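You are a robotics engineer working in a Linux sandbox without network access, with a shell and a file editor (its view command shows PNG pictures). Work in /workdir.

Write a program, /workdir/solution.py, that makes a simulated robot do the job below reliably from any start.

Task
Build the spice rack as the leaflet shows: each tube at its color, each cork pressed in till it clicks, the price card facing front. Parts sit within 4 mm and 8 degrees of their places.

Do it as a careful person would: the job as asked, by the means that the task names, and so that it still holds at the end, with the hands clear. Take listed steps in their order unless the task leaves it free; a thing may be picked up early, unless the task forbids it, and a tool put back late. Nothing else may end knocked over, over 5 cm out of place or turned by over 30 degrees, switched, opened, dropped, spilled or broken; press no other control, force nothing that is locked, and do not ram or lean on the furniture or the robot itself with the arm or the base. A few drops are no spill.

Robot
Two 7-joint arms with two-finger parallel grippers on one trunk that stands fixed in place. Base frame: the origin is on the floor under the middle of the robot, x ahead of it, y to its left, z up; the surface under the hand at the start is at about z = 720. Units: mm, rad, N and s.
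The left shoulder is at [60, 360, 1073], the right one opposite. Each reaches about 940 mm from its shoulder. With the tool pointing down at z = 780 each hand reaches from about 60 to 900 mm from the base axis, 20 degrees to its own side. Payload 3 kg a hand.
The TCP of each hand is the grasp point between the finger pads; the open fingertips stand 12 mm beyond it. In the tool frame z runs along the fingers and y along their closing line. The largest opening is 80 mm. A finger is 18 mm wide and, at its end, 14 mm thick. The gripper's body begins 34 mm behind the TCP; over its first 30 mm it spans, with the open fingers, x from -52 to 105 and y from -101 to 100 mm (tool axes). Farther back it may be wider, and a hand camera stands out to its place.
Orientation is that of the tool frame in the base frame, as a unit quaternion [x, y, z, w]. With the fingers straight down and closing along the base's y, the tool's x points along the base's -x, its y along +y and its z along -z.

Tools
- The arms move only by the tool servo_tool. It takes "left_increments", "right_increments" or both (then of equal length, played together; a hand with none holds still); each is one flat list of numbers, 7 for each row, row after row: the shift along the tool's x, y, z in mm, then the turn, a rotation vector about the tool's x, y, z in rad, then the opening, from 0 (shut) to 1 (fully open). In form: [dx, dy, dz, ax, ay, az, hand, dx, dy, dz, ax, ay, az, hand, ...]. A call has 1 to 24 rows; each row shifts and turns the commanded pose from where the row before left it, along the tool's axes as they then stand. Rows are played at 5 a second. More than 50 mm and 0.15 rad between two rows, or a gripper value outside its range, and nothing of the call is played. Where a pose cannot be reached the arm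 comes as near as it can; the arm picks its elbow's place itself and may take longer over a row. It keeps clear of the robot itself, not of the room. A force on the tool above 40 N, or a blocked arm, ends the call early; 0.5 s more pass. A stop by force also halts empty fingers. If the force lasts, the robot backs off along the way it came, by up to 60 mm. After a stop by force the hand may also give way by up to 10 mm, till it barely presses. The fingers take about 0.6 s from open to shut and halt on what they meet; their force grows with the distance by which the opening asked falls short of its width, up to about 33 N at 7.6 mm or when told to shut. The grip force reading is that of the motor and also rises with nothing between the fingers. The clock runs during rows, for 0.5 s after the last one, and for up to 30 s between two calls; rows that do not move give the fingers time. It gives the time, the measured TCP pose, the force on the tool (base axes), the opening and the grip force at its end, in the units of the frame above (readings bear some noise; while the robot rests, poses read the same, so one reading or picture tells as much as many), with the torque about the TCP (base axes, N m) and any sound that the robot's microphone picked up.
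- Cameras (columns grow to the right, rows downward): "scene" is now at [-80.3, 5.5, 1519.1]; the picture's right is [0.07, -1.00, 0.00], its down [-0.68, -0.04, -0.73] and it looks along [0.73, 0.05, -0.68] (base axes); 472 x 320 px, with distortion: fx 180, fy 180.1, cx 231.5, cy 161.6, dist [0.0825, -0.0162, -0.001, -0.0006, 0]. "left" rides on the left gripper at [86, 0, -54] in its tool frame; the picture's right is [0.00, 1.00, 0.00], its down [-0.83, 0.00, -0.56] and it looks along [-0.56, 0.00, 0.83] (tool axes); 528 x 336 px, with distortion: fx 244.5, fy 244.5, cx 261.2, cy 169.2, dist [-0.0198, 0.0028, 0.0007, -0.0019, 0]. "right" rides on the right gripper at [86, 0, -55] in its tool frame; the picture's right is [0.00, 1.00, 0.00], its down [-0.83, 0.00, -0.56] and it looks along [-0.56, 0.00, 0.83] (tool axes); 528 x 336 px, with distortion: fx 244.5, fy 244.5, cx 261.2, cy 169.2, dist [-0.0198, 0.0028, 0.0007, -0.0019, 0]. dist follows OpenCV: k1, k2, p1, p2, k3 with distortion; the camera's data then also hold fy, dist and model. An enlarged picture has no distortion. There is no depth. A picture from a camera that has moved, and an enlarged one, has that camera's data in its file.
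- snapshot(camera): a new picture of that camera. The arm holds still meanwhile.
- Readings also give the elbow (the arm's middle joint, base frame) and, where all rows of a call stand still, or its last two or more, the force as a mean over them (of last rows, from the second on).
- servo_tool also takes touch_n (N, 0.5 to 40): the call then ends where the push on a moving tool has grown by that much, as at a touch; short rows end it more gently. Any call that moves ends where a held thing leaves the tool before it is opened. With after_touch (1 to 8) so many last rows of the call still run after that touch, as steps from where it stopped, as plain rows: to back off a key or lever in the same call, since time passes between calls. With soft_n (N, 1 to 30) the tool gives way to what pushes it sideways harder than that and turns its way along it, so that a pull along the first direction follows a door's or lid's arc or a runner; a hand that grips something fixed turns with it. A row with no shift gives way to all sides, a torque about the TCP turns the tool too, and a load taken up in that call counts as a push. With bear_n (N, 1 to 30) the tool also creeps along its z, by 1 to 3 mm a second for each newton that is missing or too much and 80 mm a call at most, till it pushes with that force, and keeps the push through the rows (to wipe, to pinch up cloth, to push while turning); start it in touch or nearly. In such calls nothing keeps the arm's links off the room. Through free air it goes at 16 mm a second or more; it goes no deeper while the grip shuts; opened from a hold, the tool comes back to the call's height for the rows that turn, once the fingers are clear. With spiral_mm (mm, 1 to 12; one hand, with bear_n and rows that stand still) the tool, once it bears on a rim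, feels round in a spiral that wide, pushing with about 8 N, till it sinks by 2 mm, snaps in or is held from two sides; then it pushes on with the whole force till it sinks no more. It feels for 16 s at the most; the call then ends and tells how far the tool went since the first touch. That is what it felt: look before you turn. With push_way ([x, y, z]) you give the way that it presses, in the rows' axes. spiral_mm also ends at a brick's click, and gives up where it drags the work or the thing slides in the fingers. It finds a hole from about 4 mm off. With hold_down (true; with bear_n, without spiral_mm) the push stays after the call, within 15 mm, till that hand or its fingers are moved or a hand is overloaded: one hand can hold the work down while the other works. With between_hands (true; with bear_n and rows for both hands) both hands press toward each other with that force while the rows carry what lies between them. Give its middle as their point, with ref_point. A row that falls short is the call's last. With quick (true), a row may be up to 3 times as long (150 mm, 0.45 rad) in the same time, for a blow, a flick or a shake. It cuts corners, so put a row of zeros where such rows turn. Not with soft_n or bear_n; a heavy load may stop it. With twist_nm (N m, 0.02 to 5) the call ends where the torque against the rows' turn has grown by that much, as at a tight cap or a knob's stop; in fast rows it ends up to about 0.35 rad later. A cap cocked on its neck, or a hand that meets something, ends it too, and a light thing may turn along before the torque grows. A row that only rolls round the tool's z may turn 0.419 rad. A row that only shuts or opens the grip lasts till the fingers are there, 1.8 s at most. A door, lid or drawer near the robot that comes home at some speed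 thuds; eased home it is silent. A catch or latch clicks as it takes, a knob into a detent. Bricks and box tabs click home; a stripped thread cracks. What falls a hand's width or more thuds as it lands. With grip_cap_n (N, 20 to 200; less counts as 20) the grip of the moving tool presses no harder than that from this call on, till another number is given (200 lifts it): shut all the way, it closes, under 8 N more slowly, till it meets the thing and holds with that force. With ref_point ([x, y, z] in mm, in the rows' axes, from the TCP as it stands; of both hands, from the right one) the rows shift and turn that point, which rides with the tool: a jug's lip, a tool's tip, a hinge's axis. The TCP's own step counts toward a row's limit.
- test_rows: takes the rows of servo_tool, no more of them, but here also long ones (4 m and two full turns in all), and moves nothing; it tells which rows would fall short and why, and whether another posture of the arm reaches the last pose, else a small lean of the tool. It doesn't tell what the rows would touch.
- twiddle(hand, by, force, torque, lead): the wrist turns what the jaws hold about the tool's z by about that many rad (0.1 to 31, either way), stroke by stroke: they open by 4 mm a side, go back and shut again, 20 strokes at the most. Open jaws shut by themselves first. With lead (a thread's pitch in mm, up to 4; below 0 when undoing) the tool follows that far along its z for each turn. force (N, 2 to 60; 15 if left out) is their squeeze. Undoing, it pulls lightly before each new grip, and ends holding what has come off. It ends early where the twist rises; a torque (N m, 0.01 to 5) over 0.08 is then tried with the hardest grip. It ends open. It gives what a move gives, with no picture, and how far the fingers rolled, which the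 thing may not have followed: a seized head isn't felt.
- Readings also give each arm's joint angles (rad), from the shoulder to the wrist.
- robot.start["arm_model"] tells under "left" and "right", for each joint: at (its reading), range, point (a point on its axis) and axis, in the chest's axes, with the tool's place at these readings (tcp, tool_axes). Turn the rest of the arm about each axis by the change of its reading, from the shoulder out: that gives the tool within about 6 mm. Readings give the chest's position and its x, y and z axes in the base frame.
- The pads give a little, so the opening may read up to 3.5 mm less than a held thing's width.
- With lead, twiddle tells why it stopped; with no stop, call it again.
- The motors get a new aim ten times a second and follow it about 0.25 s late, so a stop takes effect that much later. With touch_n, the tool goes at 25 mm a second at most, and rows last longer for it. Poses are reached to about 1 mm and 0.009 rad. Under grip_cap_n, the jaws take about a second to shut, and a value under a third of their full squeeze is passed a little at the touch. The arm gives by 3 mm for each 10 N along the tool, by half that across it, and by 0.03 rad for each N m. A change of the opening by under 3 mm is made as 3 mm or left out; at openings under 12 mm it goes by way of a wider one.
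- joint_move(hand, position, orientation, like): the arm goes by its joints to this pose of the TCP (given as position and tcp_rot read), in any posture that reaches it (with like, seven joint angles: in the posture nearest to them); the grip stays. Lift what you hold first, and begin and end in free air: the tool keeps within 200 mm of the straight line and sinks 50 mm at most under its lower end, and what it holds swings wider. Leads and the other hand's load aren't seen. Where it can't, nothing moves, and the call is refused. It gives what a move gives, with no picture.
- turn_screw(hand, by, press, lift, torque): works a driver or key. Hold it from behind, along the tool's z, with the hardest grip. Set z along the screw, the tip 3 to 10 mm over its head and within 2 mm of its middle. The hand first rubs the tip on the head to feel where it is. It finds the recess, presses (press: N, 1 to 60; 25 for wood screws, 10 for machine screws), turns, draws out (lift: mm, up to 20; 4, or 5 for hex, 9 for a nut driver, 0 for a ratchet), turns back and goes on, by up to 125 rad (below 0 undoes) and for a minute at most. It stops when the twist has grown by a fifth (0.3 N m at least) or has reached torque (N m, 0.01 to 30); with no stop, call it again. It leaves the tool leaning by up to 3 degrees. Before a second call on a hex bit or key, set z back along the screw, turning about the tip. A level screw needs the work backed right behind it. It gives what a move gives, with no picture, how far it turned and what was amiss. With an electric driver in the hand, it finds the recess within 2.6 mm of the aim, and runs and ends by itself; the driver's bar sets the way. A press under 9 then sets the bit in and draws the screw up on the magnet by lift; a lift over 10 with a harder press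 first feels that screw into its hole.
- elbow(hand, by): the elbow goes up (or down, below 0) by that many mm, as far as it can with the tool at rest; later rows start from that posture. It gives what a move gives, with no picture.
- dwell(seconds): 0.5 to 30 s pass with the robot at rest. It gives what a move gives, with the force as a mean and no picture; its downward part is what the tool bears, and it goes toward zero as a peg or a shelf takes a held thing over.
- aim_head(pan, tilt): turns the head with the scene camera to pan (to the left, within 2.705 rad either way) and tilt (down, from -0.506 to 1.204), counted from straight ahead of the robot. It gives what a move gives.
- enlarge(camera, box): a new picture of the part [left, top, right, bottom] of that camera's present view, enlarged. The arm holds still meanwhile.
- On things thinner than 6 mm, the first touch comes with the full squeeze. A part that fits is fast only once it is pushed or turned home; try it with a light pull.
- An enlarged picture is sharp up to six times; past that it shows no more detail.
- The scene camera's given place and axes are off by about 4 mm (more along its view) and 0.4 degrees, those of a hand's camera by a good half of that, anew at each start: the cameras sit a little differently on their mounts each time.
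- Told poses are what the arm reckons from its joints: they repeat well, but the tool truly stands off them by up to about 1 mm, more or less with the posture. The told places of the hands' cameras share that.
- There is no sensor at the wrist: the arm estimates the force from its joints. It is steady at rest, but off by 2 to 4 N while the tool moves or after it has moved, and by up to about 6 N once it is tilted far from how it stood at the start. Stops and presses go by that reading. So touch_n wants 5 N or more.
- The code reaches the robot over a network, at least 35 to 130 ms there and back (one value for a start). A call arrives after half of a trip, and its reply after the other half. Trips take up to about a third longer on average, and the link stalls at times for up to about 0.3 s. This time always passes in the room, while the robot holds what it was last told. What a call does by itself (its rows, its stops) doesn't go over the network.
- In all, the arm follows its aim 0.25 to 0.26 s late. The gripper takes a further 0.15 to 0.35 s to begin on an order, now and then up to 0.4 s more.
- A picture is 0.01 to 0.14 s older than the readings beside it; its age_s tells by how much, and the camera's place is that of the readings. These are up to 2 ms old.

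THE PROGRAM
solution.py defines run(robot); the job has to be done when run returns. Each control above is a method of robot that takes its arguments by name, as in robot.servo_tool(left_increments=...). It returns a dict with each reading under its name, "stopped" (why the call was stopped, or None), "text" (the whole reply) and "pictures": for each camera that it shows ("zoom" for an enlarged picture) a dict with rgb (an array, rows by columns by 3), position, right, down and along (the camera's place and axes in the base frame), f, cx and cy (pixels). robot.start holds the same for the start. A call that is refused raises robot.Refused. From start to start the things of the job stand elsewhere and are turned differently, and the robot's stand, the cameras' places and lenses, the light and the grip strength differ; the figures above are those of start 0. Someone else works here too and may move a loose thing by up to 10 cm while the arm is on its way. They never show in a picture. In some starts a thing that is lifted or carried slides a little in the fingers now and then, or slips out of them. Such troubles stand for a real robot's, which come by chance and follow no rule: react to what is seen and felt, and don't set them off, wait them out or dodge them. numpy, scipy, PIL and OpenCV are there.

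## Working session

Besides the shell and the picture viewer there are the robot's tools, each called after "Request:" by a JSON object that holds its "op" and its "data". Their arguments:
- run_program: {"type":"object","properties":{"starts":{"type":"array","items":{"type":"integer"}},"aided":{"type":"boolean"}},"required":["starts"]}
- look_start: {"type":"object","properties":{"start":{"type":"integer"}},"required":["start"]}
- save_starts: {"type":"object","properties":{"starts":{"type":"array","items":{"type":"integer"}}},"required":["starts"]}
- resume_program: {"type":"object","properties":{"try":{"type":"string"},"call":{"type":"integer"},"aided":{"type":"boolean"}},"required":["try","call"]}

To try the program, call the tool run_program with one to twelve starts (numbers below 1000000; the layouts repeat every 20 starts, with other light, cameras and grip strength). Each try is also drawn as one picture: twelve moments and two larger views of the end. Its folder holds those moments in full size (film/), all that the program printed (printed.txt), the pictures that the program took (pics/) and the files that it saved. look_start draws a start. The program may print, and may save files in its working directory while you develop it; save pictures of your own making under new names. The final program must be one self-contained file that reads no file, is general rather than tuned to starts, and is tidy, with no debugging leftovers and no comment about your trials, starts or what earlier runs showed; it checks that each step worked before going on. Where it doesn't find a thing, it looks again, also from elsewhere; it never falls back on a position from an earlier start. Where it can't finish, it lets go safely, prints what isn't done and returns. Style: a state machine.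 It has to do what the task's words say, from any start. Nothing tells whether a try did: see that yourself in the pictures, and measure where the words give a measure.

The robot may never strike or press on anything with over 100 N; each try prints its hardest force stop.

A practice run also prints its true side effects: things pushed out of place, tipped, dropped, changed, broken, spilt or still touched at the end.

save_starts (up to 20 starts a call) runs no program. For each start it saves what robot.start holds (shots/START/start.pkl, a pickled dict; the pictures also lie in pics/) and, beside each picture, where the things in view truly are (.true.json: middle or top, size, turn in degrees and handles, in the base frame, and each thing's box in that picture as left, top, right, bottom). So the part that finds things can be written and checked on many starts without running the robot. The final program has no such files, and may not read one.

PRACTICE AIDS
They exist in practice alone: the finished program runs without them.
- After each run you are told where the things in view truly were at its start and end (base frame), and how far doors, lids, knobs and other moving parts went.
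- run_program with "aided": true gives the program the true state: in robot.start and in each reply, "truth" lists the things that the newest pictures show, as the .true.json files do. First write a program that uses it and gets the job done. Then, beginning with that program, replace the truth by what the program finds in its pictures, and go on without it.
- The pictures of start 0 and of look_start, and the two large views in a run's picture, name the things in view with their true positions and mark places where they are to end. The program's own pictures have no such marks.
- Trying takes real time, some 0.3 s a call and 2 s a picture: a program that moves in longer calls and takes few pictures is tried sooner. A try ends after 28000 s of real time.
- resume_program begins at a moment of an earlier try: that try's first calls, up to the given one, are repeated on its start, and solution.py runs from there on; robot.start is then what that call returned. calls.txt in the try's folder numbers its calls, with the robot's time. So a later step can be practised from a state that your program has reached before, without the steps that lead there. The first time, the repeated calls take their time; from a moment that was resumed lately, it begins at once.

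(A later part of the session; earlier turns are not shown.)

```bash
cd /workdir && sed -n 1,520p src/final.py
```

```text
"""Builds the spice rack in the leaflet's order: ends, rail, tubes, corks, price card.

Every part is found and measured by fitting its outline to the hand cameras' pictures.
While one hand carries a part, the other looks at it from the side, so that a part which
has slid in the fingers is still set in straight.  Lengths are in mm, angles in degrees.
"""
import itertools
from contextlib import suppress
from copy import copy
from dataclasses import dataclass
from enum import Enum, auto
from functools import cached_property

import cv2
import numpy as np
from numpy.linalg import inv, norm
from scipy.ndimage import map_coordinates
from scipy.optimize import least_squares, linear_sum_assignment
from scipy.spatial.transform import Rotation

X, Y, Z = np.eye(3)
UPRIGHT = 20.0    # the most that a part leans which still counts as standing


# ---------------------------------------------------------------- poses (4 x 4 matrices)

def frame(position=(0, 0, 0), axes=np.eye(3)):
    pose = np.eye(4)
    pose[:3, :3], pose[:3, 3] = axes, position
    return pose


def turn(axis, degrees=1.0):
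    return frame(axes=Rotation.from_rotvec(np.multiply(axis, degrees), degrees=True).as_matrix())


def moved(pose, step, basis):
    """The pose after a step (shift, then rotation vector) along and about the basis' axes."""
    return basis @ frame(step[:3]) @ turn(step[3:]) @ inv(basis) @ pose


def raised(pose, height):
    return frame(height * Z) @ pose


def place(pose, points):
    return np.asarray(points, float) @ pose[:3, :3].T + pose[:3, 3]


def spot(pose):
    return pose[:3, 3]


def unit(vectors):
    return vectors / np.maximum(norm(vectors, axis=-1, keepdims=True), 1e-9)


def bearing(vector):
    return np.degrees(np.arctan2(vector[1], vector[0]))


def angle_between(a, b):
    return np.degrees(np.arccos(np.clip(a @ b, -1, 1)))


def lean_of(pose, against=np.eye(4)):
    return angle_between(pose[:3, 2], against[:3, 2])


def lies(pose):
    return UPRIGHT < lean_of(pose) < 180 - UPRIGHT


def rotation_vector(pose):
    return Rotation.from_matrix(pose[:3, :3]).as_rotvec(degrees=True)


def wrapped(degrees, period=360):
    return (degrees + period / 2) % period - period / 2


def attitude(heading, pitch):
    """Fingers down, camera toward the heading; a positive pitch lifts the camera's side."""
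    return turn(Z, heading) @ turn(Y, -pitch) @ turn(X, 180)


# ---------------------------------------------------------------- shapes
# An outline is an array of rows: point, direction of the edge, and the way out of the
# shape's colour (zero where the edge is no part of the coloured silhouette).

def line(start, end, outward=(0, 0, 0)):
    start, end = np.asarray(start, float), np.asarray(end, float)
    length = norm(end - start)
    count = int(np.clip(length / 3, 1, 24))
    points = start + np.outer((np.arange(count) + 1) / (count + 1), end - start)
    return np.hstack([points, np.tile([*(end - start) / length, *outward], (count, 1))])


def ring(centre, diameter, count=24):
    angles = np.arange(count) * 2 * np.pi / count
    radial = np.stack([np.cos(angles), np.sin(angles), 0 * angles], axis=1)
    return np.hstack([centre + radial * diameter / 2, np.cross(Z, radial), 0 * radial])


def oblong(centre, depth, width):
    corners = [np.add(centre, (a * depth / 2, b * width / 2, 0))
               for a, b in ((-1, -1), (1, -1), (1, 1), (-1, 1))]
    return np.vstack([line(corners[i - 1], corners[i]) for i in range(4)])


class Box:
    """A solid block; its outline is what an eye at some point sees of its edges."""
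    clear = False

    def __init__(self, centre, size):
        self.centre, self.half = np.array(centre, float), np.array(size, float) / 2

    def contains(self, points, margin=0.0):
        return (abs(points - self.centre) < self.half + margin).all(axis=-1)

    def outline(self, eye):
        rows = []
        for along, first, second in ((X, Y, Z), (Y, Z, X), (Z, X, Y)):
            for a, b in itertools.product((first, -first), (second, -second)):
                middle = self.centre + (a + b) * self.half
                facing = [(eye - middle) @ side > 0 for side in (a, b)]
                if any(facing):
                    outward = 0 * a if all(facing) else b if facing[0] else a
                    rows.append(line(middle - along * self.half, middle + along * self.half, outward))
        return np.vstack(rows) if rows else np.empty((0, 9))


class Cylinder:
    """A solid round the z axis; a clear one hides nothing and has no colour."""

    def __init__(self, bottom, top, diameter, clear=False):
        self.centre = Z * (bottom + top) / 2
        self.half = np.array([diameter, diameter, top - bottom]) / 2
        self.clear = clear

    def contains(self, points, margin=0.0):
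        offset = points - self.centre
        return ((norm(offset[..., :2], axis=-1) < self.half[0] + margin)
                & (abs(offset[..., 2]) < self.half[2] + margin))

    def outline(self, eye):
        radius, rows = self.half[0], []
        for cap in (Z, -Z):
            middle = self.centre + cap * self.half
            rim = ring(middle, 2 * radius)
            radial = (rim[:, :3] - middle) / radius
            wall_seen = ((eye - rim[:, :3]) * radial).sum(axis=1) > 0
            cap_seen = (eye - middle) @ cap > 0
            rim[:, 6:] = (radial if cap_seen else cap) * (wall_seen != cap_seen)[:, None]
            rows.append(rim[wall_seen | cap_seen])
        distance = norm(eye[:2])
        if distance > radius:
            for side in (-1, 1):
                radial = turn(Z, bearing(eye) + side * np.degrees(np.arccos(radius / distance)))[:3, 0]
                middle = self.centre + radius * radial
                rows.append(line(middle - Z * self.half, middle + Z * self.half, radial))
        rows = np.vstack(rows)
        rows[:, 6:] *= not self.clear
        return rows


class Shape:
    """Solids, the edges of holes in their top, and core points that show the shape's colour."""

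    def __init__(self, solids, marks=(), core=()):
        self.solids, self.marks, self.core = solids, list(marks), np.reshape(core, (-1, 3))
        self.low = np.min([s.centre - s.half for s in solids], axis=0)
        self.high = np.max([s.centre + s.half for s in solids], axis=0)
        self.radius = norm(np.maximum(-self.low, self.high))

    @cached_property
    def edge_points(self):
        eyes = np.full(3, -1e3), np.full(3, 1e3)
        return np.vstack([solid.outline(eye)[:, :3] for solid in self.solids for eye in eyes])

    def lowest(self, pose):
        return place(pose, self.edge_points)[:, 2].min()

    def foot(self, pose):
        """The point under the first solid's middle, on what the shape rests on."""
        return place(pose, self.solids[0].centre) * (1, 1, 0) + self.lowest(pose) * Z

    def resting(self, heading, lean):
        """A pose with its foot at the origin."""
        pose = turn(Z, heading) @ turn(Y, -lean)
        return frame(-self.foot(pose)) @ pose

    def rests(self, lean):
        """Resting poses with this lean, all the way round."""
        return [self.resting(heading, lean) for heading in range(0, 360, 18 if lean % 180 else 360)]

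    def upended(self, pose):
        """The pose end for end, on the same foot."""
        other = pose @ turn(X, 180)
        return frame(self.foot(pose) - self.foot(other)) @ other

    def meets(self, other, pose, margin):
        """Whether the other shape, at this pose in the own frame, comes within the margin."""
        return norm(spot(pose)) < self.radius + other.radius + margin and (
            self.contains(place(pose, other.edge_points), margin).any()
            or other.contains(place(inv(pose), self.edge_points), margin).any())

    def meets_any(self, pose, things, margin):
        """Whether, at this pose, it comes within the margin of one of the things: shapes with their poses."""
        return any(self.meets(shape, inv(pose) @ other, margin) for shape, other in things)

    def contains(self, points, margin=0.0):
        return np.any([solid.contains(points, margin) for solid in self.solids], axis=0)

    def hides(self, points, eye):
        rays = unit(eye - points)
        nearest = -(points * rays).sum(axis=1)
        close = (norm(points + nearest[:, None] * rays, axis=1) < self.radius) & (nearest > -self.radius)
        hidden = np.zeros(len(points), bool)
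        if close.any():
            steps = np.maximum(nearest[close, None] + np.linspace(-1, 1, 60) * self.radius, 1.0)
            samples = points[close, None] + steps[..., None] * rays[close, None]
            inside = [solid.contains(samples, -0.3) for solid in self.solids if not solid.clear]
            hidden[close] = np.any(inside, axis=(0, 2))
        return hidden

    def outline(self, eye):
        rows = np.vstack([solid.outline(eye) for solid in self.solids]
                         + [mark for mark in self.marks if eye[2] > mark[0, 2]])
        rows = rows[~self.hides(rows[:, :3], eye)]
        beyond = rows[:, :3] + rows[:, 6:]
        rows[self.contains(beyond, 0.1) | self.hides(beyond, eye), 6:] = 0
        return rows


def covered(points, things):
    """Which of the points lie in, over or under one of the things."""
    return np.any([shape.contains(place(inv(pose), points * (1, 1, 0) + spot(pose) * Z), 7)
                   for shape, pose in things], axis=0)


PALM = [Box((0, 0, -47), (38, 204, 26)), Box((0, 0, -90), (62, 204, 60)), Box((-39, 0, -67), (26, 40, 42))]
HAND_BODY = Shape(PALM + [Box((88, 0, -58), (34, 44, 42))])


def fingers(gap):
    return [Box((0, side * (gap / 2 + out), z), (19, thick, length))
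            for side in (-1, 1) for out, thick, z, length in ((7, 15, 1.5, 22), (20, 14, -22, 26))]


def hand_shape(gap):
    return Shape(fingers(gap) + PALM)


class Fingertips(Shape):
    """The open fingers as their own camera sees them: the edges of the black pads and white backs."""
    EDGES = ((40, 9.6, 53, 9.6), (40, -5.1, 50, -5.1), (49.1, 9, 49.1, -5), (54.2, 9, 54.2, -5))

    def outline(self, eye):
        return np.vstack([line((9, side * y0, z0), (9, side * y1, z1))
                          for y0, z0, y1, z1 in self.EDGES for side in (-1, 1)])


FINGERTIPS = Fingertips(fingers(80))

# The kit's parts, each about its own middle, with x away from the rack's front and z up.
HOLES = 34.0 * (3.5 - np.arange(8))
END_SLOTS = (-152.0, 152.0)
ROW, CARD_SLOT = 12.0, -30.0

BASE = Shape([Box((0, 0, 0), (86, 332, 18))],
             [ring((ROW, y, 9), 23.5, 12) for y in HOLES]
             + [oblong((ROW, y, 9), 31.5, 13.3) for y in END_SLOTS] + [oblong((CARD_SLOT, 0, 9), 4.2, 62)],
             [(x, y, 9) for x in (-36, -12, 36) for y in (-158, -100, -50, 50, 100, 158)])
RAIL = Shape([Box((0, 0, 0), (52, 332, 8))],
             [ring((0, y, 4), 23.8, 12) for y in HOLES] + [oblong((0, y, 4), 32, 13.5) for y in END_SLOTS],
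             [(x, y, 4) for x in (-20, 20) for y in (-160, -100, -35, 35, 100, 160)])
END = Shape([Box((0, 0, 0), (52, 12, 50)), Box((0, 0, 30.5), (30, 12, 11)), Box((0, 0, -30.5), (30, 12, 11))],
            core=[(x, 0, z) for x in (-21, 0, 21) for z in (0, 21)])
TUBE = Shape([Cylinder(-50, 35, 22), Cylinder(35, 50, 22, clear=True)],
             [ring(35 * Z, 17.4), ring(50 * Z, 17.4)],
             [(x, y, 31) for x in (-3, 3) for y in (-3, 3)] + [(0, 0, z) for z in range(-16, 25, 8)])
NECK = Shape([Cylinder(37, 50, 22)], core=[(x, y, z) for x in (-5, 5) for y in (-5, 5) for z in (42, 46)])
CORK = Shape([Cylinder(-2, 11, 24.2), Cylinder(-12, -2, 16.6)], [ring(12 * Z, 22)],
             [(x, y, 8) for x in (-6, 6) for y in (-6, 6)])
HOLDER = Shape([Cylinder(-30, 0, 90)])
CARD = Shape([Box((0, 0, 0), (3, 60, 50))], core=[(0, y, z) for y in (-26, 0, 26) for z in (-5, 24.5)])

# Colours: log(red / green), log(blue / green) and log brightness, all less the green board's.
WOOD, WALNUT, WHITE = (0.58, -0.17, 0.45), (0.66, -0.05, 0.0), (0.34, 0.14, 0.5)
SPICES = {"yellow": (0.68, -0.92, 0.0), "red": (1.3, -0.03, -0.35), "green": (0.04, -0.7, -0.15),
          "cream": (0.42, 0.0, 0.55), "brown": (0.69, -0.03, -0.45), "pink": (0.6, 0.15, 0.55),
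          "black": (0.35, 0.18, -0.6), "purple": (0.92, 0.65, -0.3)}


# ---------------------------------------------------------------- seeing

SEEN, FAIRLY_SEEN, PLAINLY_SEEN = 0.3, 0.4, 0.45    # the least scores of an outline that is really there


@dataclass
class Camera:
    """What has been learnt of one hand's camera: its pose on the hand and the board's colour in it."""
    mount: np.ndarray
    board: np.ndarray = None


class View:
    """One undistorted picture, with the pose of the hand that took it and the things that may hide a part."""
    DIRECTIONS = 8

    def __init__(self, picture, camera, hand, blockers=()):
        self.camera, self.hand, self.blockers = camera, hand, list(blockers)
        self.focal, self.centre = picture["f"], np.array([picture["cx"], picture["cy"]], float)
        rgb = np.asarray(picture["rgb"], np.float32)[..., :3]
        self.size = np.array(rgb.shape[1::-1])
        self.tone = 100 * np.log(cv2.GaussianBlur(rgb, (0, 0), 0.8) + 20)
        red, green, blue = cv2.split(np.log(cv2.GaussianBlur(rgb, (0, 0), 1.0) + 6))
        self.colours = np.dstack([red - green, blue - green, (red + green + blue) / 3])
        self.cache = {}

    @property
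    def pose(self):
        return self.hand @ self.camera.mount

    def project(self, points):
        local = place(inv(self.pose), points)
        return self.centre + self.focal * local[..., :2] / np.maximum(local[..., 2:], 1.0)

    def pixel_size(self, point):
        return max(place(inv(self.pose), point)[2], 30.0) / self.focal

    def on_plane(self, pixels, height):
        local = np.column_stack([(pixels - self.centre) / self.focal, np.ones(len(pixels))])
        rays = local @ self.pose[:3, :3].T
        return spot(self.pose) + rays * (height - spot(self.pose)[2]) / np.minimum(rays[:, 2:], -0.05)

    def sees(self, points, others=()):
        pixels = self.project(points)
        seen = ((pixels > 3) & (pixels < self.size - 4)).all(axis=1)
        for shape, pose in [*self.blockers, *others]:
            back = inv(pose)
            seen[seen] = ~shape.hides(place(back, points[seen]), place(back, spot(self.pose)))
        return seen

    def sample(self, image, pixels, *layer):
        column, row = np.moveaxis(np.clip(np.rint(pixels), 0, self.size - 1).astype(np.intp), -1, 0)
        return image[(row, column, *layer)]

    def board_pixels(self):
        red, blue = self.colours[..., 0], self.colours[..., 1]
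        return (red < -0.17) & (blue > -0.38) & (blue < 0.05) & (self.colours[..., 2] > 3.5)

    def colour_at(self, points):
        return np.median(self.sample(self.colours, self.project(points)), axis=0) - self.camera.board

    def likeness(self, colour):
        """Per pixel, 0 to 1: how like the colour it is, pale or vivid; with none, how unlike the board."""
        if colour not in self.cache:
            hue = np.array(colour or (0, 0))[:2]
            tint = (hue - WHITE[:2]) * bool(colour)
            offset = self.colours[..., :2] - self.camera.board[:2] - hue
            vivid = np.clip(offset @ tint / (tint @ tint + 1e-6), -0.25, 0.25)
            distance = norm(offset - vivid[..., None] * tint, axis=2)
            like = 1 / (1 + (distance / max(0.15, 0.25 * norm(tint))) ** 4)
            self.cache[colour] = (like if colour else 1 - like).astype(np.float32)
        return self.cache[colour]

    def likeness_at(self, colour, points):
        return self.sample(self.likeness(colour), self.project(points))

    def tone_at(self, pixels):
        return np.stack([map_coordinates(channel, pixels.T[::-1], order=1, mode="nearest").T
                         for channel in np.moveaxis(self.tone, 2, 0)], axis=-1)

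    def edge_maps(self, tolerance):
        """Per pixel and direction, 0 to 255: the strength of an edge within so many pixels."""
        tolerance = int(np.clip(round(tolerance), 0, 10))
        if tolerance not in self.cache:
            blur = 0.5 + 0.2 * tolerance
            tone = cv2.GaussianBlur(self.tone, (0, 0), blur)
            dx, dy = (cv2.Sobel(tone, cv2.CV_32F, *order) * (1 + blur) / 12 for order in ((1, 0), (0, 1)))
            angles = np.arange(self.DIRECTIONS) * np.pi / self.DIRECTIONS
            slopes = np.dstack([norm(dx * np.cos(a) + dy * np.sin(a), axis=2) for a in angles])
            excess = np.maximum(slopes - 2 * np.roll(slopes, self.DIRECTIONS // 2, axis=2) - 1, 0)
            strength = np.rint(255 * excess / (excess + 5)).astype(np.uint8)
            disc = cv2.getStructuringElement(cv2.MORPH_ELLIPSE, (2 * tolerance + 1,) * 2)
            self.cache[tolerance] = cv2.GaussianBlur(cv2.dilate(strength, disc), (0, 0), blur)
        return self.cache[tolerance]

    def outline(self, shape, pose, floor=-np.inf, others=()):
        rows = shape.outline(place(inv(pose), spot(self.pose)))
        points = place(pose, rows[:, :3])
        return rows[self.sees(points, others) & (points[:, 2] > floor)]

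    def trace(self, outline, pose):
        """The outline in the picture: its pixels, their normals, and which way is out (1, -1 or 0)."""
        pixels = self.project(place(pose, outline[:, :3]))
        along = unit(self.project(place(pose, outline[:, :3] + 0.1 * outline[:, 3:6])) - pixels)
        normals = along[:, ::-1] * (1, -1)
        outward = self.project(place(pose, outline[:, :3] + outline[:, 6:])) - pixels
        return pixels, normals, np.sign(np.round((outward * normals).sum(axis=1), 6))

    def agreement(self, outline, colour, pose, shifts, tolerance):
        """For each shift of the pose, the outline's summed support by edges and colour."""
        _, normals, outward = self.trace(outline, pose)
        pixels = self.project(place(pose, outline[:, :3]) + shifts[:, None])
        scale = self.pixel_size(spot(pose))
        layer = np.rint(np.arctan2(normals[:, 1], normals[:, 0]) * self.DIRECTIONS / np.pi).astype(int)
        edges = self.sample(self.edge_maps(tolerance / scale), pixels, layer % self.DIRECTIONS)
        rim = outward != 0
        across = (normals * outward[:, None])[rim] * max((tolerance + 0.8) / scale, 2)
        like = self.likeness(colour)
        contrast = self.sample(like, pixels[:, rim] - across) - self.sample(like, pixels[:, rim] + across)
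        return edges.sum(axis=1) / 255 + 0.5 * contrast.sum(axis=1)

    def edges(self, outline, pose, reach):
        """Outline points with an edge within reach, and for each the plane from the lens through it."""
        pixels, normals, _ = self.trace(outline, pose)
        span = max(reach / self.pixel_size(spot(pose)), 1.5)
        offsets = np.arange(-np.ceil(span) - 1.5, np.ceil(span) + 1.6, 0.5)
        probes = pixels[:, None] + offsets[:, None] * normals[:, None]
        along = normals[:, None, ::-1] * (1, -1)
        profile = np.mean([self.tone_at(probes + k * along) for k in (-1.5, 0, 1.5)], axis=0)
        slope, offsets = norm(profile[:, 2:] - profile[:, :-2], axis=2), offsets[1:-1]
        before, here, after = slope[:, :-2], slope[:, 1:-1], slope[:, 2:]
        peaks = here * (here >= before) * (here > after) / (1 + (offsets[1:-1] / span) ** 2)
        best = np.arange(len(pixels)), peaks.argmax(axis=1)
        bend = np.minimum(before[best] - 2 * here[best] + after[best], -1e-6)
        offset = offsets[1:-1][best[1]] + 0.25 * np.clip((before[best] - after[best]) / bend, -2, 2)
        found = peaks[best] > 2.5
        pixels = pixels + offset[:, None] * normals
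        planes = np.column_stack([normals, -((pixels - self.centre) * normals).sum(axis=1) / self.focal])
        return outline[found, :3], unit(planes[found])

    def misfit(self, pose, points, planes, scale=0.3):
        """The distances of the points from their planes, those beyond the scale counted lightly."""
        scale = max(scale, 0.5 * self.pixel_size(spot(pose)))
        distance = (place(inv(self.pose) @ pose, points) * planes).sum(axis=1) / scale
        return 0.4 * np.sign(distance) * np.sqrt(np.log1p(distance ** 2))


@dataclass
class Fit:
    pose: np.ndarray
    score: float


class Matcher:
    """Fits a shape of one colour to some views; the floor and the other shapes may hide some of it."""

    def __init__(self, shape, colour, views, floor=-np.inf, others=()):
        self.shape, self.colour, self.views = shape, colour, views
        self.floor, self.others = floor, others

    def outlines(self, pose):
        pairs = [(view, view.outline(self.shape, pose, self.floor, self.others)) for view in self.views]
        return [(view, outline) for view, outline in pairs if len(outline) > 8]

    def scores(self, outlines, pose, shifts, tolerance):
        total = sum(view.agreement(rows, self.colour, pose, shifts, tolerance) for view, rows in outlines)
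        return total / (20 + sum(len(rows) for _, rows in outlines)) * np.ones(len(shifts))

    def score(self, pose):
        return self.scores(self.outlines(pose), pose, np.zeros((1, 3)), 0.4)[0]

    def share(self, pose):
        """How much of what the views show of the shape's core has its colour."""
        core = place(pose, self.shape.core)
        likeness = np.concatenate([view.likeness_at(self.colour, core[view.sees(core, self.others)])
                                   for view in self.views])
        return likeness.mean() if len(likeness) else 0.0

    def confirms(self, fit):
        return fit.score > SEEN and self.share(fit.pose) > 0.2

    def guesses(self, pose, basis, spans, count, grid=2.0):
        """The best few fits on a grid that spans so far along and about the basis' axes."""
        lever = self.shape.radius + norm(spot(pose) - spot(basis))
        steps = [grid] * 3 + [np.degrees(1.3 * grid / lever)] * 3
        ranges = [step * np.arange(-(span // step), span // step + 1) for span, step in zip(spans, steps)]
        shifts = np.array(list(itertools.product(*ranges[:3]))) @ basis[:3, :3].T
        outlines = [(view, rows[::1 + len(rows) // 160]) for view, rows in self.outlines(pose)]
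        poses = [moved(pose, (0, 0, 0, *spin), basis) for spin in itertools.product(*ranges[3:])]
        scores = np.array([self.scores(outlines, turned, shifts, grid / 2) for turned in poses])
        corners = np.array([self.shape.low, self.shape.high])
        best = []
        for index in np.argsort(-scores, axis=None)[:300]:
            guess = frame(shifts[index % len(shifts)]) @ poses[index // len(shifts)]
            gaps = [abs(place(guess, corners) - place(other.pose, corners)).max() for other in best]
            if all(gap > 1.6 * grid for gap in gaps):
                best.append(Fit(guess, scores.flat[index]))
            if len(best) == count:
                break
        return best

    def refine(self, start, basis, slack):
        """Draws the outline onto the edges; slack is how far it may well move along and about each axis."""
        pose, step, slack = start, np.zeros(6), np.array(slack, float)
        for reach in (2.0, 1.2, 0.8):
            seen = [(view, view.edges(outline, pose, reach)) for view, outline in self.outlines(pose)]

            def errors(values):
                trial = moved(start, values * slack, basis)
                return np.concatenate([view.misfit(trial, *edges) for view, edges in seen] + [values])

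            step = least_squares(errors, step, method="lm", xtol=1e-3, ftol=1e-3).x
            pose = moved(start, step * slack, basis)
        return Fit(pose, self.score(pose))

    def fit(self, pose, spans, slack, basis=None, count=3, grid=2.0):
        """The best of the refined guesses; the basis is the room's axes at the pose, unless given."""
        basis = frame(spot(pose)) if basis is None else basis
        guesses = self.guesses(pose, basis, spans, count, grid)
        return max((self.refine(guess.pose, basis, slack) for guess in guesses), key=lambda fit: fit.score)

    def seeds(self, points, rests, count):
        """The likeliest poses among the shape's rests set at these points, by colour and top edges."""
        middle = np.mean(place(rests[0], self.shape.core), axis=0)
        looks = [(view, view.sees(points + middle, self.others)) for view in self.views]
```

```bash
cd /workdir && sed -n 520,1000p src/final.py
```

```text
        looks = [(view, view.sees(points + middle, self.others)) for view in self.views]
        witnesses = sum(seen.astype(float) for _, seen in looks) + 0.05
        found = []
        for rest in rests:
            core, share = place(rest, self.shape.core), np.zeros(len(points))
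            for view, seen in looks:
                share[seen] += view.likeness_at(self.colour, points[seen, None] + core).mean(axis=1)
            likely, merit = share > 0.6 * witnesses, np.zeros(len(points))
            top = self.shape.outline(place(inv(rest), 2000 * Z))
            for view, seen in looks:
                if (likely & seen).any():
                    origin = points[likely & seen].mean(axis=0)
                    merit[likely & seen] += view.agreement(top, self.colour, frame(origin) @ rest,
                                                           points[likely & seen] - origin, 2.5) / len(top)
            merit /= witnesses + 0.2
            found += [(merit[index], frame(points[index]) @ rest) for index in np.flatnonzero(likely)]
        seeds = []
        for _, seed in sorted(found, key=lambda pair: -pair[0]):
            if len(seeds) < count and all(norm(spot(seed) - spot(other)) > 11 for other in seeds):
                seeds.append(seed)
        return seeds


def centre_camera(camera, views):
    """Shifts the camera on its hand to where its views show the open fingers in their true place."""
    shifts = []
    for view in map(copy, views):
        view.blockers = []
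        fit = Matcher(FINGERTIPS, None, [view]).fit(view.hand, (7, 7, 7, 0, 0, 0), (5, 5, 5, 0, 0, 0), grid=1)
        shifts.append(spot(inv(fit.pose) @ view.hand))
    camera.mount = frame(np.median(shifts, axis=0)) @ camera.mount


def calibrate(cameras, views, base):
    """Turns the cameras about their fingertips till their views agree on the base; gives its pose."""
    sightings, mounts = [], [camera.mount for camera in cameras]
    for view in views:
        fit = Matcher(BASE, WOOD, [view]).fit(base, (10, 10, 0, 0, 0, 1), (5, 5, 3, 0.5, 0.5, 1), count=1)
        if fit.score > SEEN:
            sightings.append((view, view.edges(view.outline(BASE, fit.pose), fit.pose, 0.8)))

    def apply(values):
        for camera, mount, error in zip(cameras, mounts, values[6:].reshape(-1, 3)):
            camera.mount = turn(0.25 * error) @ mount
        return moved(base, values[:6] * (10, 10, 10, 0.05, 0.05, 2), frame(spot(base)))

    def errors(values):
        pose = apply(values)
        return np.concatenate([view.misfit(pose, *edges, 0.8) for view, edges in sightings] + [values])

    return apply(least_squares(errors, np.zeros(6 + 3 * len(cameras)), method="lm").x)


def name_colours(colours, names):
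    """Gives each of the colours a different one of the spices' names."""
    colours, known = np.reshape(colours, (-1, 3)), np.array([SPICES[name] for name in names])
    differences = colours[:, None] - known
    if len(colours) > 4:
        differences[..., 2] -= np.median(colours[:, 2]) - np.median(known[:, 2])
    _, order = linear_sum_assignment(norm(differences * (1, 1, 0.5), axis=2))
    return [names[index] for index in order]


# ---------------------------------------------------------------- moving

class Trouble(Exception):
    """A move was refused, stopped or fell short."""


class Link:
    """The robot's controls and their newest readings."""

    def __init__(self, robot):
        self.robot, self.readings = robot, robot.start

    def move(self, control, **arguments):
        try:
            self.readings = getattr(self.robot, control)(**arguments)
        except self.robot.Refused as refusal:
            raise Trouble(str(refusal)) from refusal
        return self.readings

    def picture(self, side, box):
        reply = self.robot.enlarge(camera=side, box=box)
        self.readings = {**self.readings, **reply}
        return reply["pictures"]["zoom"]


class Arm:
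    """One arm with its gripper and camera; its aim is the pose that it was last told to take."""
    ROWS, ROW_TURN, FULL_GAP = 24, 8.0, 80.0
    PAUSE = [[0] * 6] * 2
    ROLLED_OVER = 2.0    # rad of the forearm's joint, past which the wrist may meet its limits
    UPPER_ARM, FOREARM, WRIST, WRIST_OFFSET = 326.0, 393.0, 207.0, 88.0
    MOST_BEND, MOST_TWIST = 19.0, 150.0

    def __init__(self, link, side):
        self.link, self.side = link, side
        self.sign = 1 if side == "left" else -1
        start = link.readings
        self.shoulder = np.add(start["chest position"], start["arm_model"][side]["point"][0])
        picture = start["pictures"][side]
        axes = Rotation.from_matrix(np.transpose([picture[key] for key in ("right", "down", "along")]))
        self.camera = Camera(inv(self.pose) @ frame(picture["position"], axes.as_matrix()))
        self.lens = View(picture, self.camera, self.pose)
        self.aim, self.opening, self.first_joints = self.pose, self.FULL_GAP, self.joints
        self.trim = np.eye(4)    # the error of the told pose, as far as it is known while the arm rests
        self.clicked = False

    def reading(self, name):
        return self.link.readings[f"{self.side}_{name}"]

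    @property
    def pose(self):
        return frame(self.reading("position"), Rotation.from_quat(self.reading("tcp_rot")).as_matrix())

    @property
    def gap(self):
        return self.reading("finger_gap")

    @property
    def joints(self):
        return self.reading("joint angles")

    def bearing_to(self, point):
        return bearing(point - self.shoulder)

    def wrist_at(self, pose):
        """The way from the shoulder to the wrist: along the fingers and across them."""
        pointing = pose[:3, 2]
        wrist = spot(pose) - self.WRIST * pointing - self.shoulder
        return wrist @ pointing, norm(np.cross(wrist, pointing)) - self.WRIST_OFFSET

    def spare_reach(self, pose):
        """How much farther the arm could stretch at this pose."""
        return self.UPPER_ARM + self.FOREARM - norm(self.wrist_at(pose))

    def middle_twist(self, pose):
        return self.bearing_to(spot(pose)) - 55 * self.sign

    def wrist_allows(self, pose):
        """Whether the wrist twists far enough for this pose, and bends far enough outward."""
        wrist = self.wrist_at(pose)
        stretch = norm(wrist)
        cosine = (stretch ** 2 + self.FOREARM ** 2 - self.UPPER_ARM ** 2) / (2 * stretch * self.FOREARM)
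        bend = np.degrees(np.arccos(np.clip(cosine, -1, 1))) - bearing(wrist)
        twist = self.coordinates(pose)[6] - self.middle_twist(pose)
        return bend < self.MOST_BEND and abs(twist) < self.MOST_TWIST

    def coordinates(self, pose):
        """Position, lean from the vertical and twist about it, the twist wound within the wrist's range."""
        lean = unit(np.cross(-Z, pose[:3, 2])) * angle_between(-Z, pose[:3, 2])
        twist = bearing(-(turn(-lean) @ pose)[:3, 0])
        middle = self.middle_twist(pose)
        return np.array([*spot(pose), *lean, middle + wrapped(twist - middle)])

    def rows_to(self, target, step):
        start, end = self.coordinates(self.aim), self.coordinates(target)
        change = end - start
        count = int(max(norm(change[:3]) / step, (norm(change[3:6]) + abs(change[6])) / self.ROW_TURN)) + 1
        way = np.linspace(start, end, count + 1)
        poses = [frame(point[:3]) @ turn(point[3:6]) @ attitude(point[6] + 180, 0) for point in way]
        moves = [inv(before) @ after for before, after in zip(poses, poses[1:])]
        return [[*spot(move), *np.radians(rotation_vector(move))] for move in moves]

    def play(self, rows, **options):
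        """Plays rows of increments; tells whether something stopped them."""
        self.trim, hand = np.eye(4), self.opening / self.FULL_GAP
        for first in range(0, len(rows), self.ROWS):
            flat = [float(value) for row in rows[first:first + self.ROWS] for value in (*row, hand)]
            reply = self.link.move("servo_tool", **{self.side + "_increments": flat}, **options)
            sounds = [text for text in reply["text"].splitlines() if text.startswith("heard")]
            self.clicked |= any("snap" in sound or "click" in sound for sound in sounds)
            if reply["stopped"]:
                return True
        return False

    def reckon(self, target):
        """Updates the estimate of the commanded pose; tells whether the tool is at the target."""
        error = inv(target) @ self.pose
        arrived = norm(spot(error)) < 3 and norm(rotation_vector(error)) < 2
        drift = frame(0.4 * spot(error)) @ turn(0.4 * rotation_vector(error))
        self.aim = target @ drift if arrived else self.pose
        return arrived

    def go(self, target, step=45.0, exact=True, **options):
        for _ in range(2):
            stopped = self.play(self.rows_to(target, step) + self.PAUSE, **options)
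            arrived = self.reckon(target)
            if stopped:
                raise Trouble(self.link.readings["stopped"])
            if arrived or (not exact and norm(spot(self.pose) - spot(target)) < 20):
                return
        raise Trouble(f"the {self.side} hand does not reach {np.round(spot(target))}")

    def settle(self, target, point):
        """Goes to the target and trims till the point, which rides with the tool, is there as well."""
        self.go(target, 5.0, touch_n=12)
        for _ in range(3):
            miss = point - place(self.pose @ inv(target), point)
            if norm(miss[:2]) < 0.35:
                break
            self.aim = frame(miss) @ self.aim
            self.play([[*miss @ self.pose[:3, :3], 0, 0, 0]])

    def feel(self, shift, force, step=3.0):
        """Moves by the shift till the push has grown by the force; tells whether it did."""
        target = frame(shift) @ self.aim
        touched = self.play(self.rows_to(target, step), touch_n=force)
        self.aim = frame(spot(self.pose), target[:3, :3]) if touched else target
        return touched

    def spiral(self, width, force):
        """Feels round for a hole under the held part and pushes the part down into it."""
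        self.play(self.PAUSE, spiral_mm=width, bear_n=force, push_way=(-Z @ self.pose[:3, :3]).tolist())
        self.aim = frame(spot(self.pose), self.aim[:3, :3])

    def grip(self, opening, **options):
        self.opening = opening
        self.play(self.PAUSE, **options)

    def unwind(self, height):
        """Takes the arm aside, high above the work, and back to its first posture."""
        self.play(self.rows_to(raised(self.aim, max(height - spot(self.aim)[2], 0)), 30) + self.PAUSE)
        aside = frame((520, 330 * self.sign, height)) @ attitude(180, 0)
        self.link.move("joint_move", hand=self.side, position=spot(aside).tolist(), like=self.first_joints,
                       orientation=Rotation.from_matrix(aside[:3, :3]).as_quat().tolist())
        self.reckon(aside)

    def travel(self, target, height):
        """Up to the height, across, and down to the target."""
        if abs(self.joints[4]) > self.ROLLED_OVER:
            self.unwind(height + 110)
        here = self.aim
        if norm(spot(target)[:2] - spot(here)[:2]) > 20 or norm(rotation_vector(inv(here) @ target)) > 20:
            if spot(here)[2] < height - 5:
                self.go(raised(here, height - spot(here)[2]), exact=False)
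            if spot(target)[2] < height - 5:
                self.go(raised(target, height - spot(target)[2]), exact=False)
        self.go(target)

    def box_around(self, point, span):
        """The part of the camera's picture that shows so many mm around the point."""
        self.lens.hand = self.pose
        size = self.lens.size
        half = size / 2 * np.clip(span / self.lens.pixel_size(point) / size[1], 1 / 6, 1)
        middle = np.clip(self.lens.project(point), half, size - half)
        return [int(round(value)) for value in (*middle - half, *middle + half)]


# ---------------------------------------------------------------- the kit

@dataclass(frozen=True)
class Kind:
    name: str
    shape: Shape
    count: int
    width: float           # between the pads
    room: float            # beside each pad as the fingers come and go
    sunk: float            # how deep it stands in its holder
    symmetry: float        # the least turn about the vertical that leaves it looking the same; 0 if round
    grips: tuple           # each a heading, a pitch, and the grasp point ahead of and above its middle
    leans: tuple = ()      # in which a round part comes to rest after a fall
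    rescues: tuple = ()    # the grips for a part that has fallen over, its x axis up

    @cached_property
    def fingertips(self):
        return Shape(fingers(self.width + 2 * self.room)[::2])


def lying_grips(above):
    """Grips that only move a lying part: they leave no room to stand it up."""
    return tuple((90 - 90 * side, -side * pitch, 5.5 * side, above)
                 for side in (1, -1) for pitch in (70, 90, 112))


ENDS = Kind("end", END, count=2, width=12, room=10, sunk=12, symmetry=180,
            grips=((0, 12, 2, 24), (0, 40, -10, 16)))
RAILS = Kind("rail", RAIL, count=1, width=52, room=10, sunk=0, symmetry=180,
             grips=((-90, 25, 0, 4), (90, 25, 0, 4)))
TUBES = Kind("tube", TUBE, count=8, width=22, room=5, sunk=26, symmetry=0,
             grips=((0, 30, -3, 42),),
             leans=(0, 90), rescues=((0, -45, 5.5, 42), *lying_grips(0)))
CORKS = Kind("cork", CORK, count=8, width=24, room=5, sunk=10, symmetry=0,
             grips=((0, 30, -1.5, 15.5), (0, 36, -2, 15.5), (0, 22, 0, 15.5)),
             leans=(0, 62, 90, 180),
             rescues=((0, -45, 5.5, 14), *lying_grips(7), (0, -135, 1.5, -5), (0, -165, 0, -3)))
CARDS = Kind("card", CARD, count=1, width=60, room=8, sunk=16, symmetry=360,
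             grips=((0, 45, -3, 15),))
COLOURS = {"end": WALNUT, "rail": WOOD, "cork": WOOD, "card": WHITE, **SPICES}


@dataclass(eq=False)
class Place:
    """Where a part goes, in the rack or in a holder; depth is its way from the mouth to the seat."""
    name: str
    kind: Kind
    pose: np.ndarray
    depth: float
    in_rack: bool = True
    attempts: int = 0
    tamps: int = 0
    rechecked: bool = False

    @property
    def mouth(self):
        return place(self.pose, (self.kind.shape.low[2] + self.depth) * Z)

    def holds(self, pose, within=15):
        return pose is not None and norm(spot(pose) - spot(self.pose)) < within

    def seats(self, pose):
        return self.holds(pose, 4) and lean_of(pose) < 6


@dataclass(eq=False)
class Part:
    name: str
    kind: Kind
    pose: np.ndarray = None    # None while it is in a hand or lost
    sunk: float = 0.0
    at: Place = None           # its place in the rack, once it is seated there
    strayed: bool = False      # whether it has ever had to be looked for again

    @property
    def fallen(self):
        return self.pose is not None and lean_of(self.pose) > UPRIGHT


@dataclass
class Transfer:
    """One part's way, in one hand, from where it is to a place."""
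    part: Part
    goal: Place
    arm: Arm
    hold: np.ndarray              # the part in the tool's frame
    pick: np.ndarray              # the part's pose as it is taken
    seat: np.ndarray              # and as it is to end
    grasped: np.ndarray = None    # the tool's pose as it took the part
    misses: int = 0

    @property
    def corking(self):
        return self.part.kind is CORKS and self.goal.in_rack

    @property
    def held_pose(self):
        return self.arm.pose @ self.hold

    @property
    def load(self):
        return self.part.kind.shape, self.held_pose

    def hand_for(self, pose):
        """The tool's pose that puts the part at this one."""
        return pose @ inv(self.hold)


# ---------------------------------------------------------------- finding things

TABLE_HEIGHT = 720.0
TRAVEL_HEIGHT = 200.0                                       # of the tool over the board
LOOKOUTS = ((540, 220, 1020), (480, 380, 1060), (620, 160, 1060))
SCAN_SPOTS = ((-0.3, 0.68, 0), (0.35, 0.68, 0), (0.3, 0.15, -45), (-0.3, 0.15, -20))
VANTAGES = ((0, 300), (0, 320), (-25, 300), (15, 360))      # the swing and height of one scan after another
SUPPORTS = (0, 13, 26)                                      # heights at which a fallen part may rest


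class Finder:
    """Looks at the work, and keeps what is known of the rack, the parts and their holders."""

    def __init__(self, robot):
        self.link = Link(robot)
        self.arms = [Arm(self.link, "left"), Arm(self.link, "right")]
        self.base = self.ground = None
        self.parts, self.places, self.holders = [], [], []
        self.searches = 0

    @property
    def board(self):
        return spot(self.base)[2] + BASE.low[2]

    def other(self, arm):
        return self.arms[arm is self.arms[0]]

    def open_places(self):
        return [each for each in self.places if all(part.at is not each for part in self.parts)]

    def astray(self, part):
        """Whether the part is known to be neither in the rack nor in a holder."""
        if part.pose is None or part.at:
            return False
        return not any(holder.seats(part.pose) for holder in self.holders)

    def known_parts(self, without=None):
        """The shapes and poses of the parts whose places are known."""
        return [(part.kind.shape, part.pose) for part in self.parts
                if part is not without and part.pose is not None]

    def scene(self, without=None):
        return [(BASE, self.base)] + self.known_parts(without)

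    def holder_tops(self):
        return [(HOLDER, frame(holder.mouth)) for holder in self.holders]

    def supports(self, foot):
        """Whether something is under this point for a part to rest on: the base, the board or a holder."""
        on_base = place(inv(self.base), foot)
        if BASE.contains(on_base * (1, 1, 0)):
            return abs(on_base[2] - BASE.high[2]) < 5
        tops = [spot(pose)[2] for shape, pose in self.holder_tops() if covered(foot, [(shape, pose)])]
        return self.board - 3.5 < foot[2] < max(tops, default=self.board) + 5

    def matcher(self, part, views, floor=-np.inf):
        return Matcher(part.kind.shape, COLOURS[part.name], views, floor, self.known_parts(part))

    def travel(self, arm, target):
        arm.travel(target, self.board + TRAVEL_HEIGHT)

    def stand_by(self, arm):
        """Takes the arm to its side, from where its camera overlooks the rack."""
        station = self.base @ frame((-235, 370 * arm.sign, 210)) @ attitude(180 - 55 * arm.sign, -45)
        if norm(spot(arm.pose) - spot(station)) > 5:
            self.travel(arm, station)

    def look(self, arm, point=None, span=np.inf):
        """A view of so many mm around the point, or of all that the arm's camera sees."""
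        point = place(arm.pose, 100 * Z) if point is None else point
        picture = self.link.picture(arm.side, arm.box_around(point, span))
        hands = [(hand_shape(each.gap), each.pose) for each in self.arms]
        return View(picture, arm.camera, arm.trim @ arm.pose, hands)

    def look_with_both(self, point=None, span=np.inf):
        return [self.look(arm, point, span) for arm in self.arms]

    def look_down(self, arm, point, heading, height):
        point = np.array([point[0], point[1], self.board])
        lens = frame(point + height * Z) @ attitude(heading, 30)
        self.travel(arm, lens @ frame(-spot(arm.camera.mount)))
        return self.look(arm, point, 0.95 * height)

    def scan(self, arm):
        """Views from above of the arm's half of the board."""
        low, high = self.ground.min(axis=0), self.ground.max(axis=0)
        swing, height = VANTAGES[self.searches % len(VANTAGES)]
        views = []
        for ahead, aside, heading in SCAN_SPOTS:
            point = (low + high) / 2 + (high - low) / 2 * (ahead, aside * arm.sign, 0)
            views.append(self.look_down(arm, point, (heading + swing) * arm.sign, height))
        self.stand_by(arm)
        return views

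    def find_board(self, views):
        """Learns the board's colour in each camera; gives a grid of the points on it, or None."""
        corners = []
        for view in views:
            mask = cv2.morphologyEx(view.board_pixels().astype(np.uint8), cv2.MORPH_OPEN, np.ones((5, 5)))
            count, labels, stats, _ = cv2.connectedComponentsWithStats(mask)
            if count < 2 or stats[1:, cv2.CC_STAT_AREA].max() < 0.03 * mask.size:
                return None
            board = labels == 1 + stats[1:, cv2.CC_STAT_AREA].argmax()
            view.camera.board = np.median(view.colours[board], axis=0)
            hull = cv2.convexHull(np.argwhere(board)[:, ::-1])[:, 0]
            corners.extend(view.on_plane(hull, TABLE_HEIGHT + 10))
        (x0, y0, _), (x1, y1, _) = np.min(corners, axis=0), np.max(corners, axis=0)
        return np.array([(x, y, 0) for x in np.arange(x0, x1, 4) for y in np.arange(y0, y1, 4)])

    def find_base(self, views, heights, rise):
        """The base's pose, its middle within the rise of one of the heights; None if it isn't seen."""
        matcher = Matcher(BASE, WOOD, views)
        points = np.vstack([self.ground[::3] + height * Z for height in heights])
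        seeds = matcher.seeds(points, [turn(Z, heading) for heading in range(-40, 41, 4)], 5)
        spans, slack = (12, 20, rise, 0, 0, 2), (5, 5, rise / 2, 0, 0, 2)
        fits = [matcher.fit(seed, spans, slack, count=1, grid=4) for seed in seeds]
        best = max(fits, key=lambda fit: fit.score, default=None)
        return best.pose if best and best.score > SEEN else None

    def find_standing(self, kind, views):
        """The poses of parts of this kind that stand in their holders, leaving out the known ones."""
        known, shape = self.scene(), kind.shape
        foot = self.board + (12 if kind is RAILS else 1)
```

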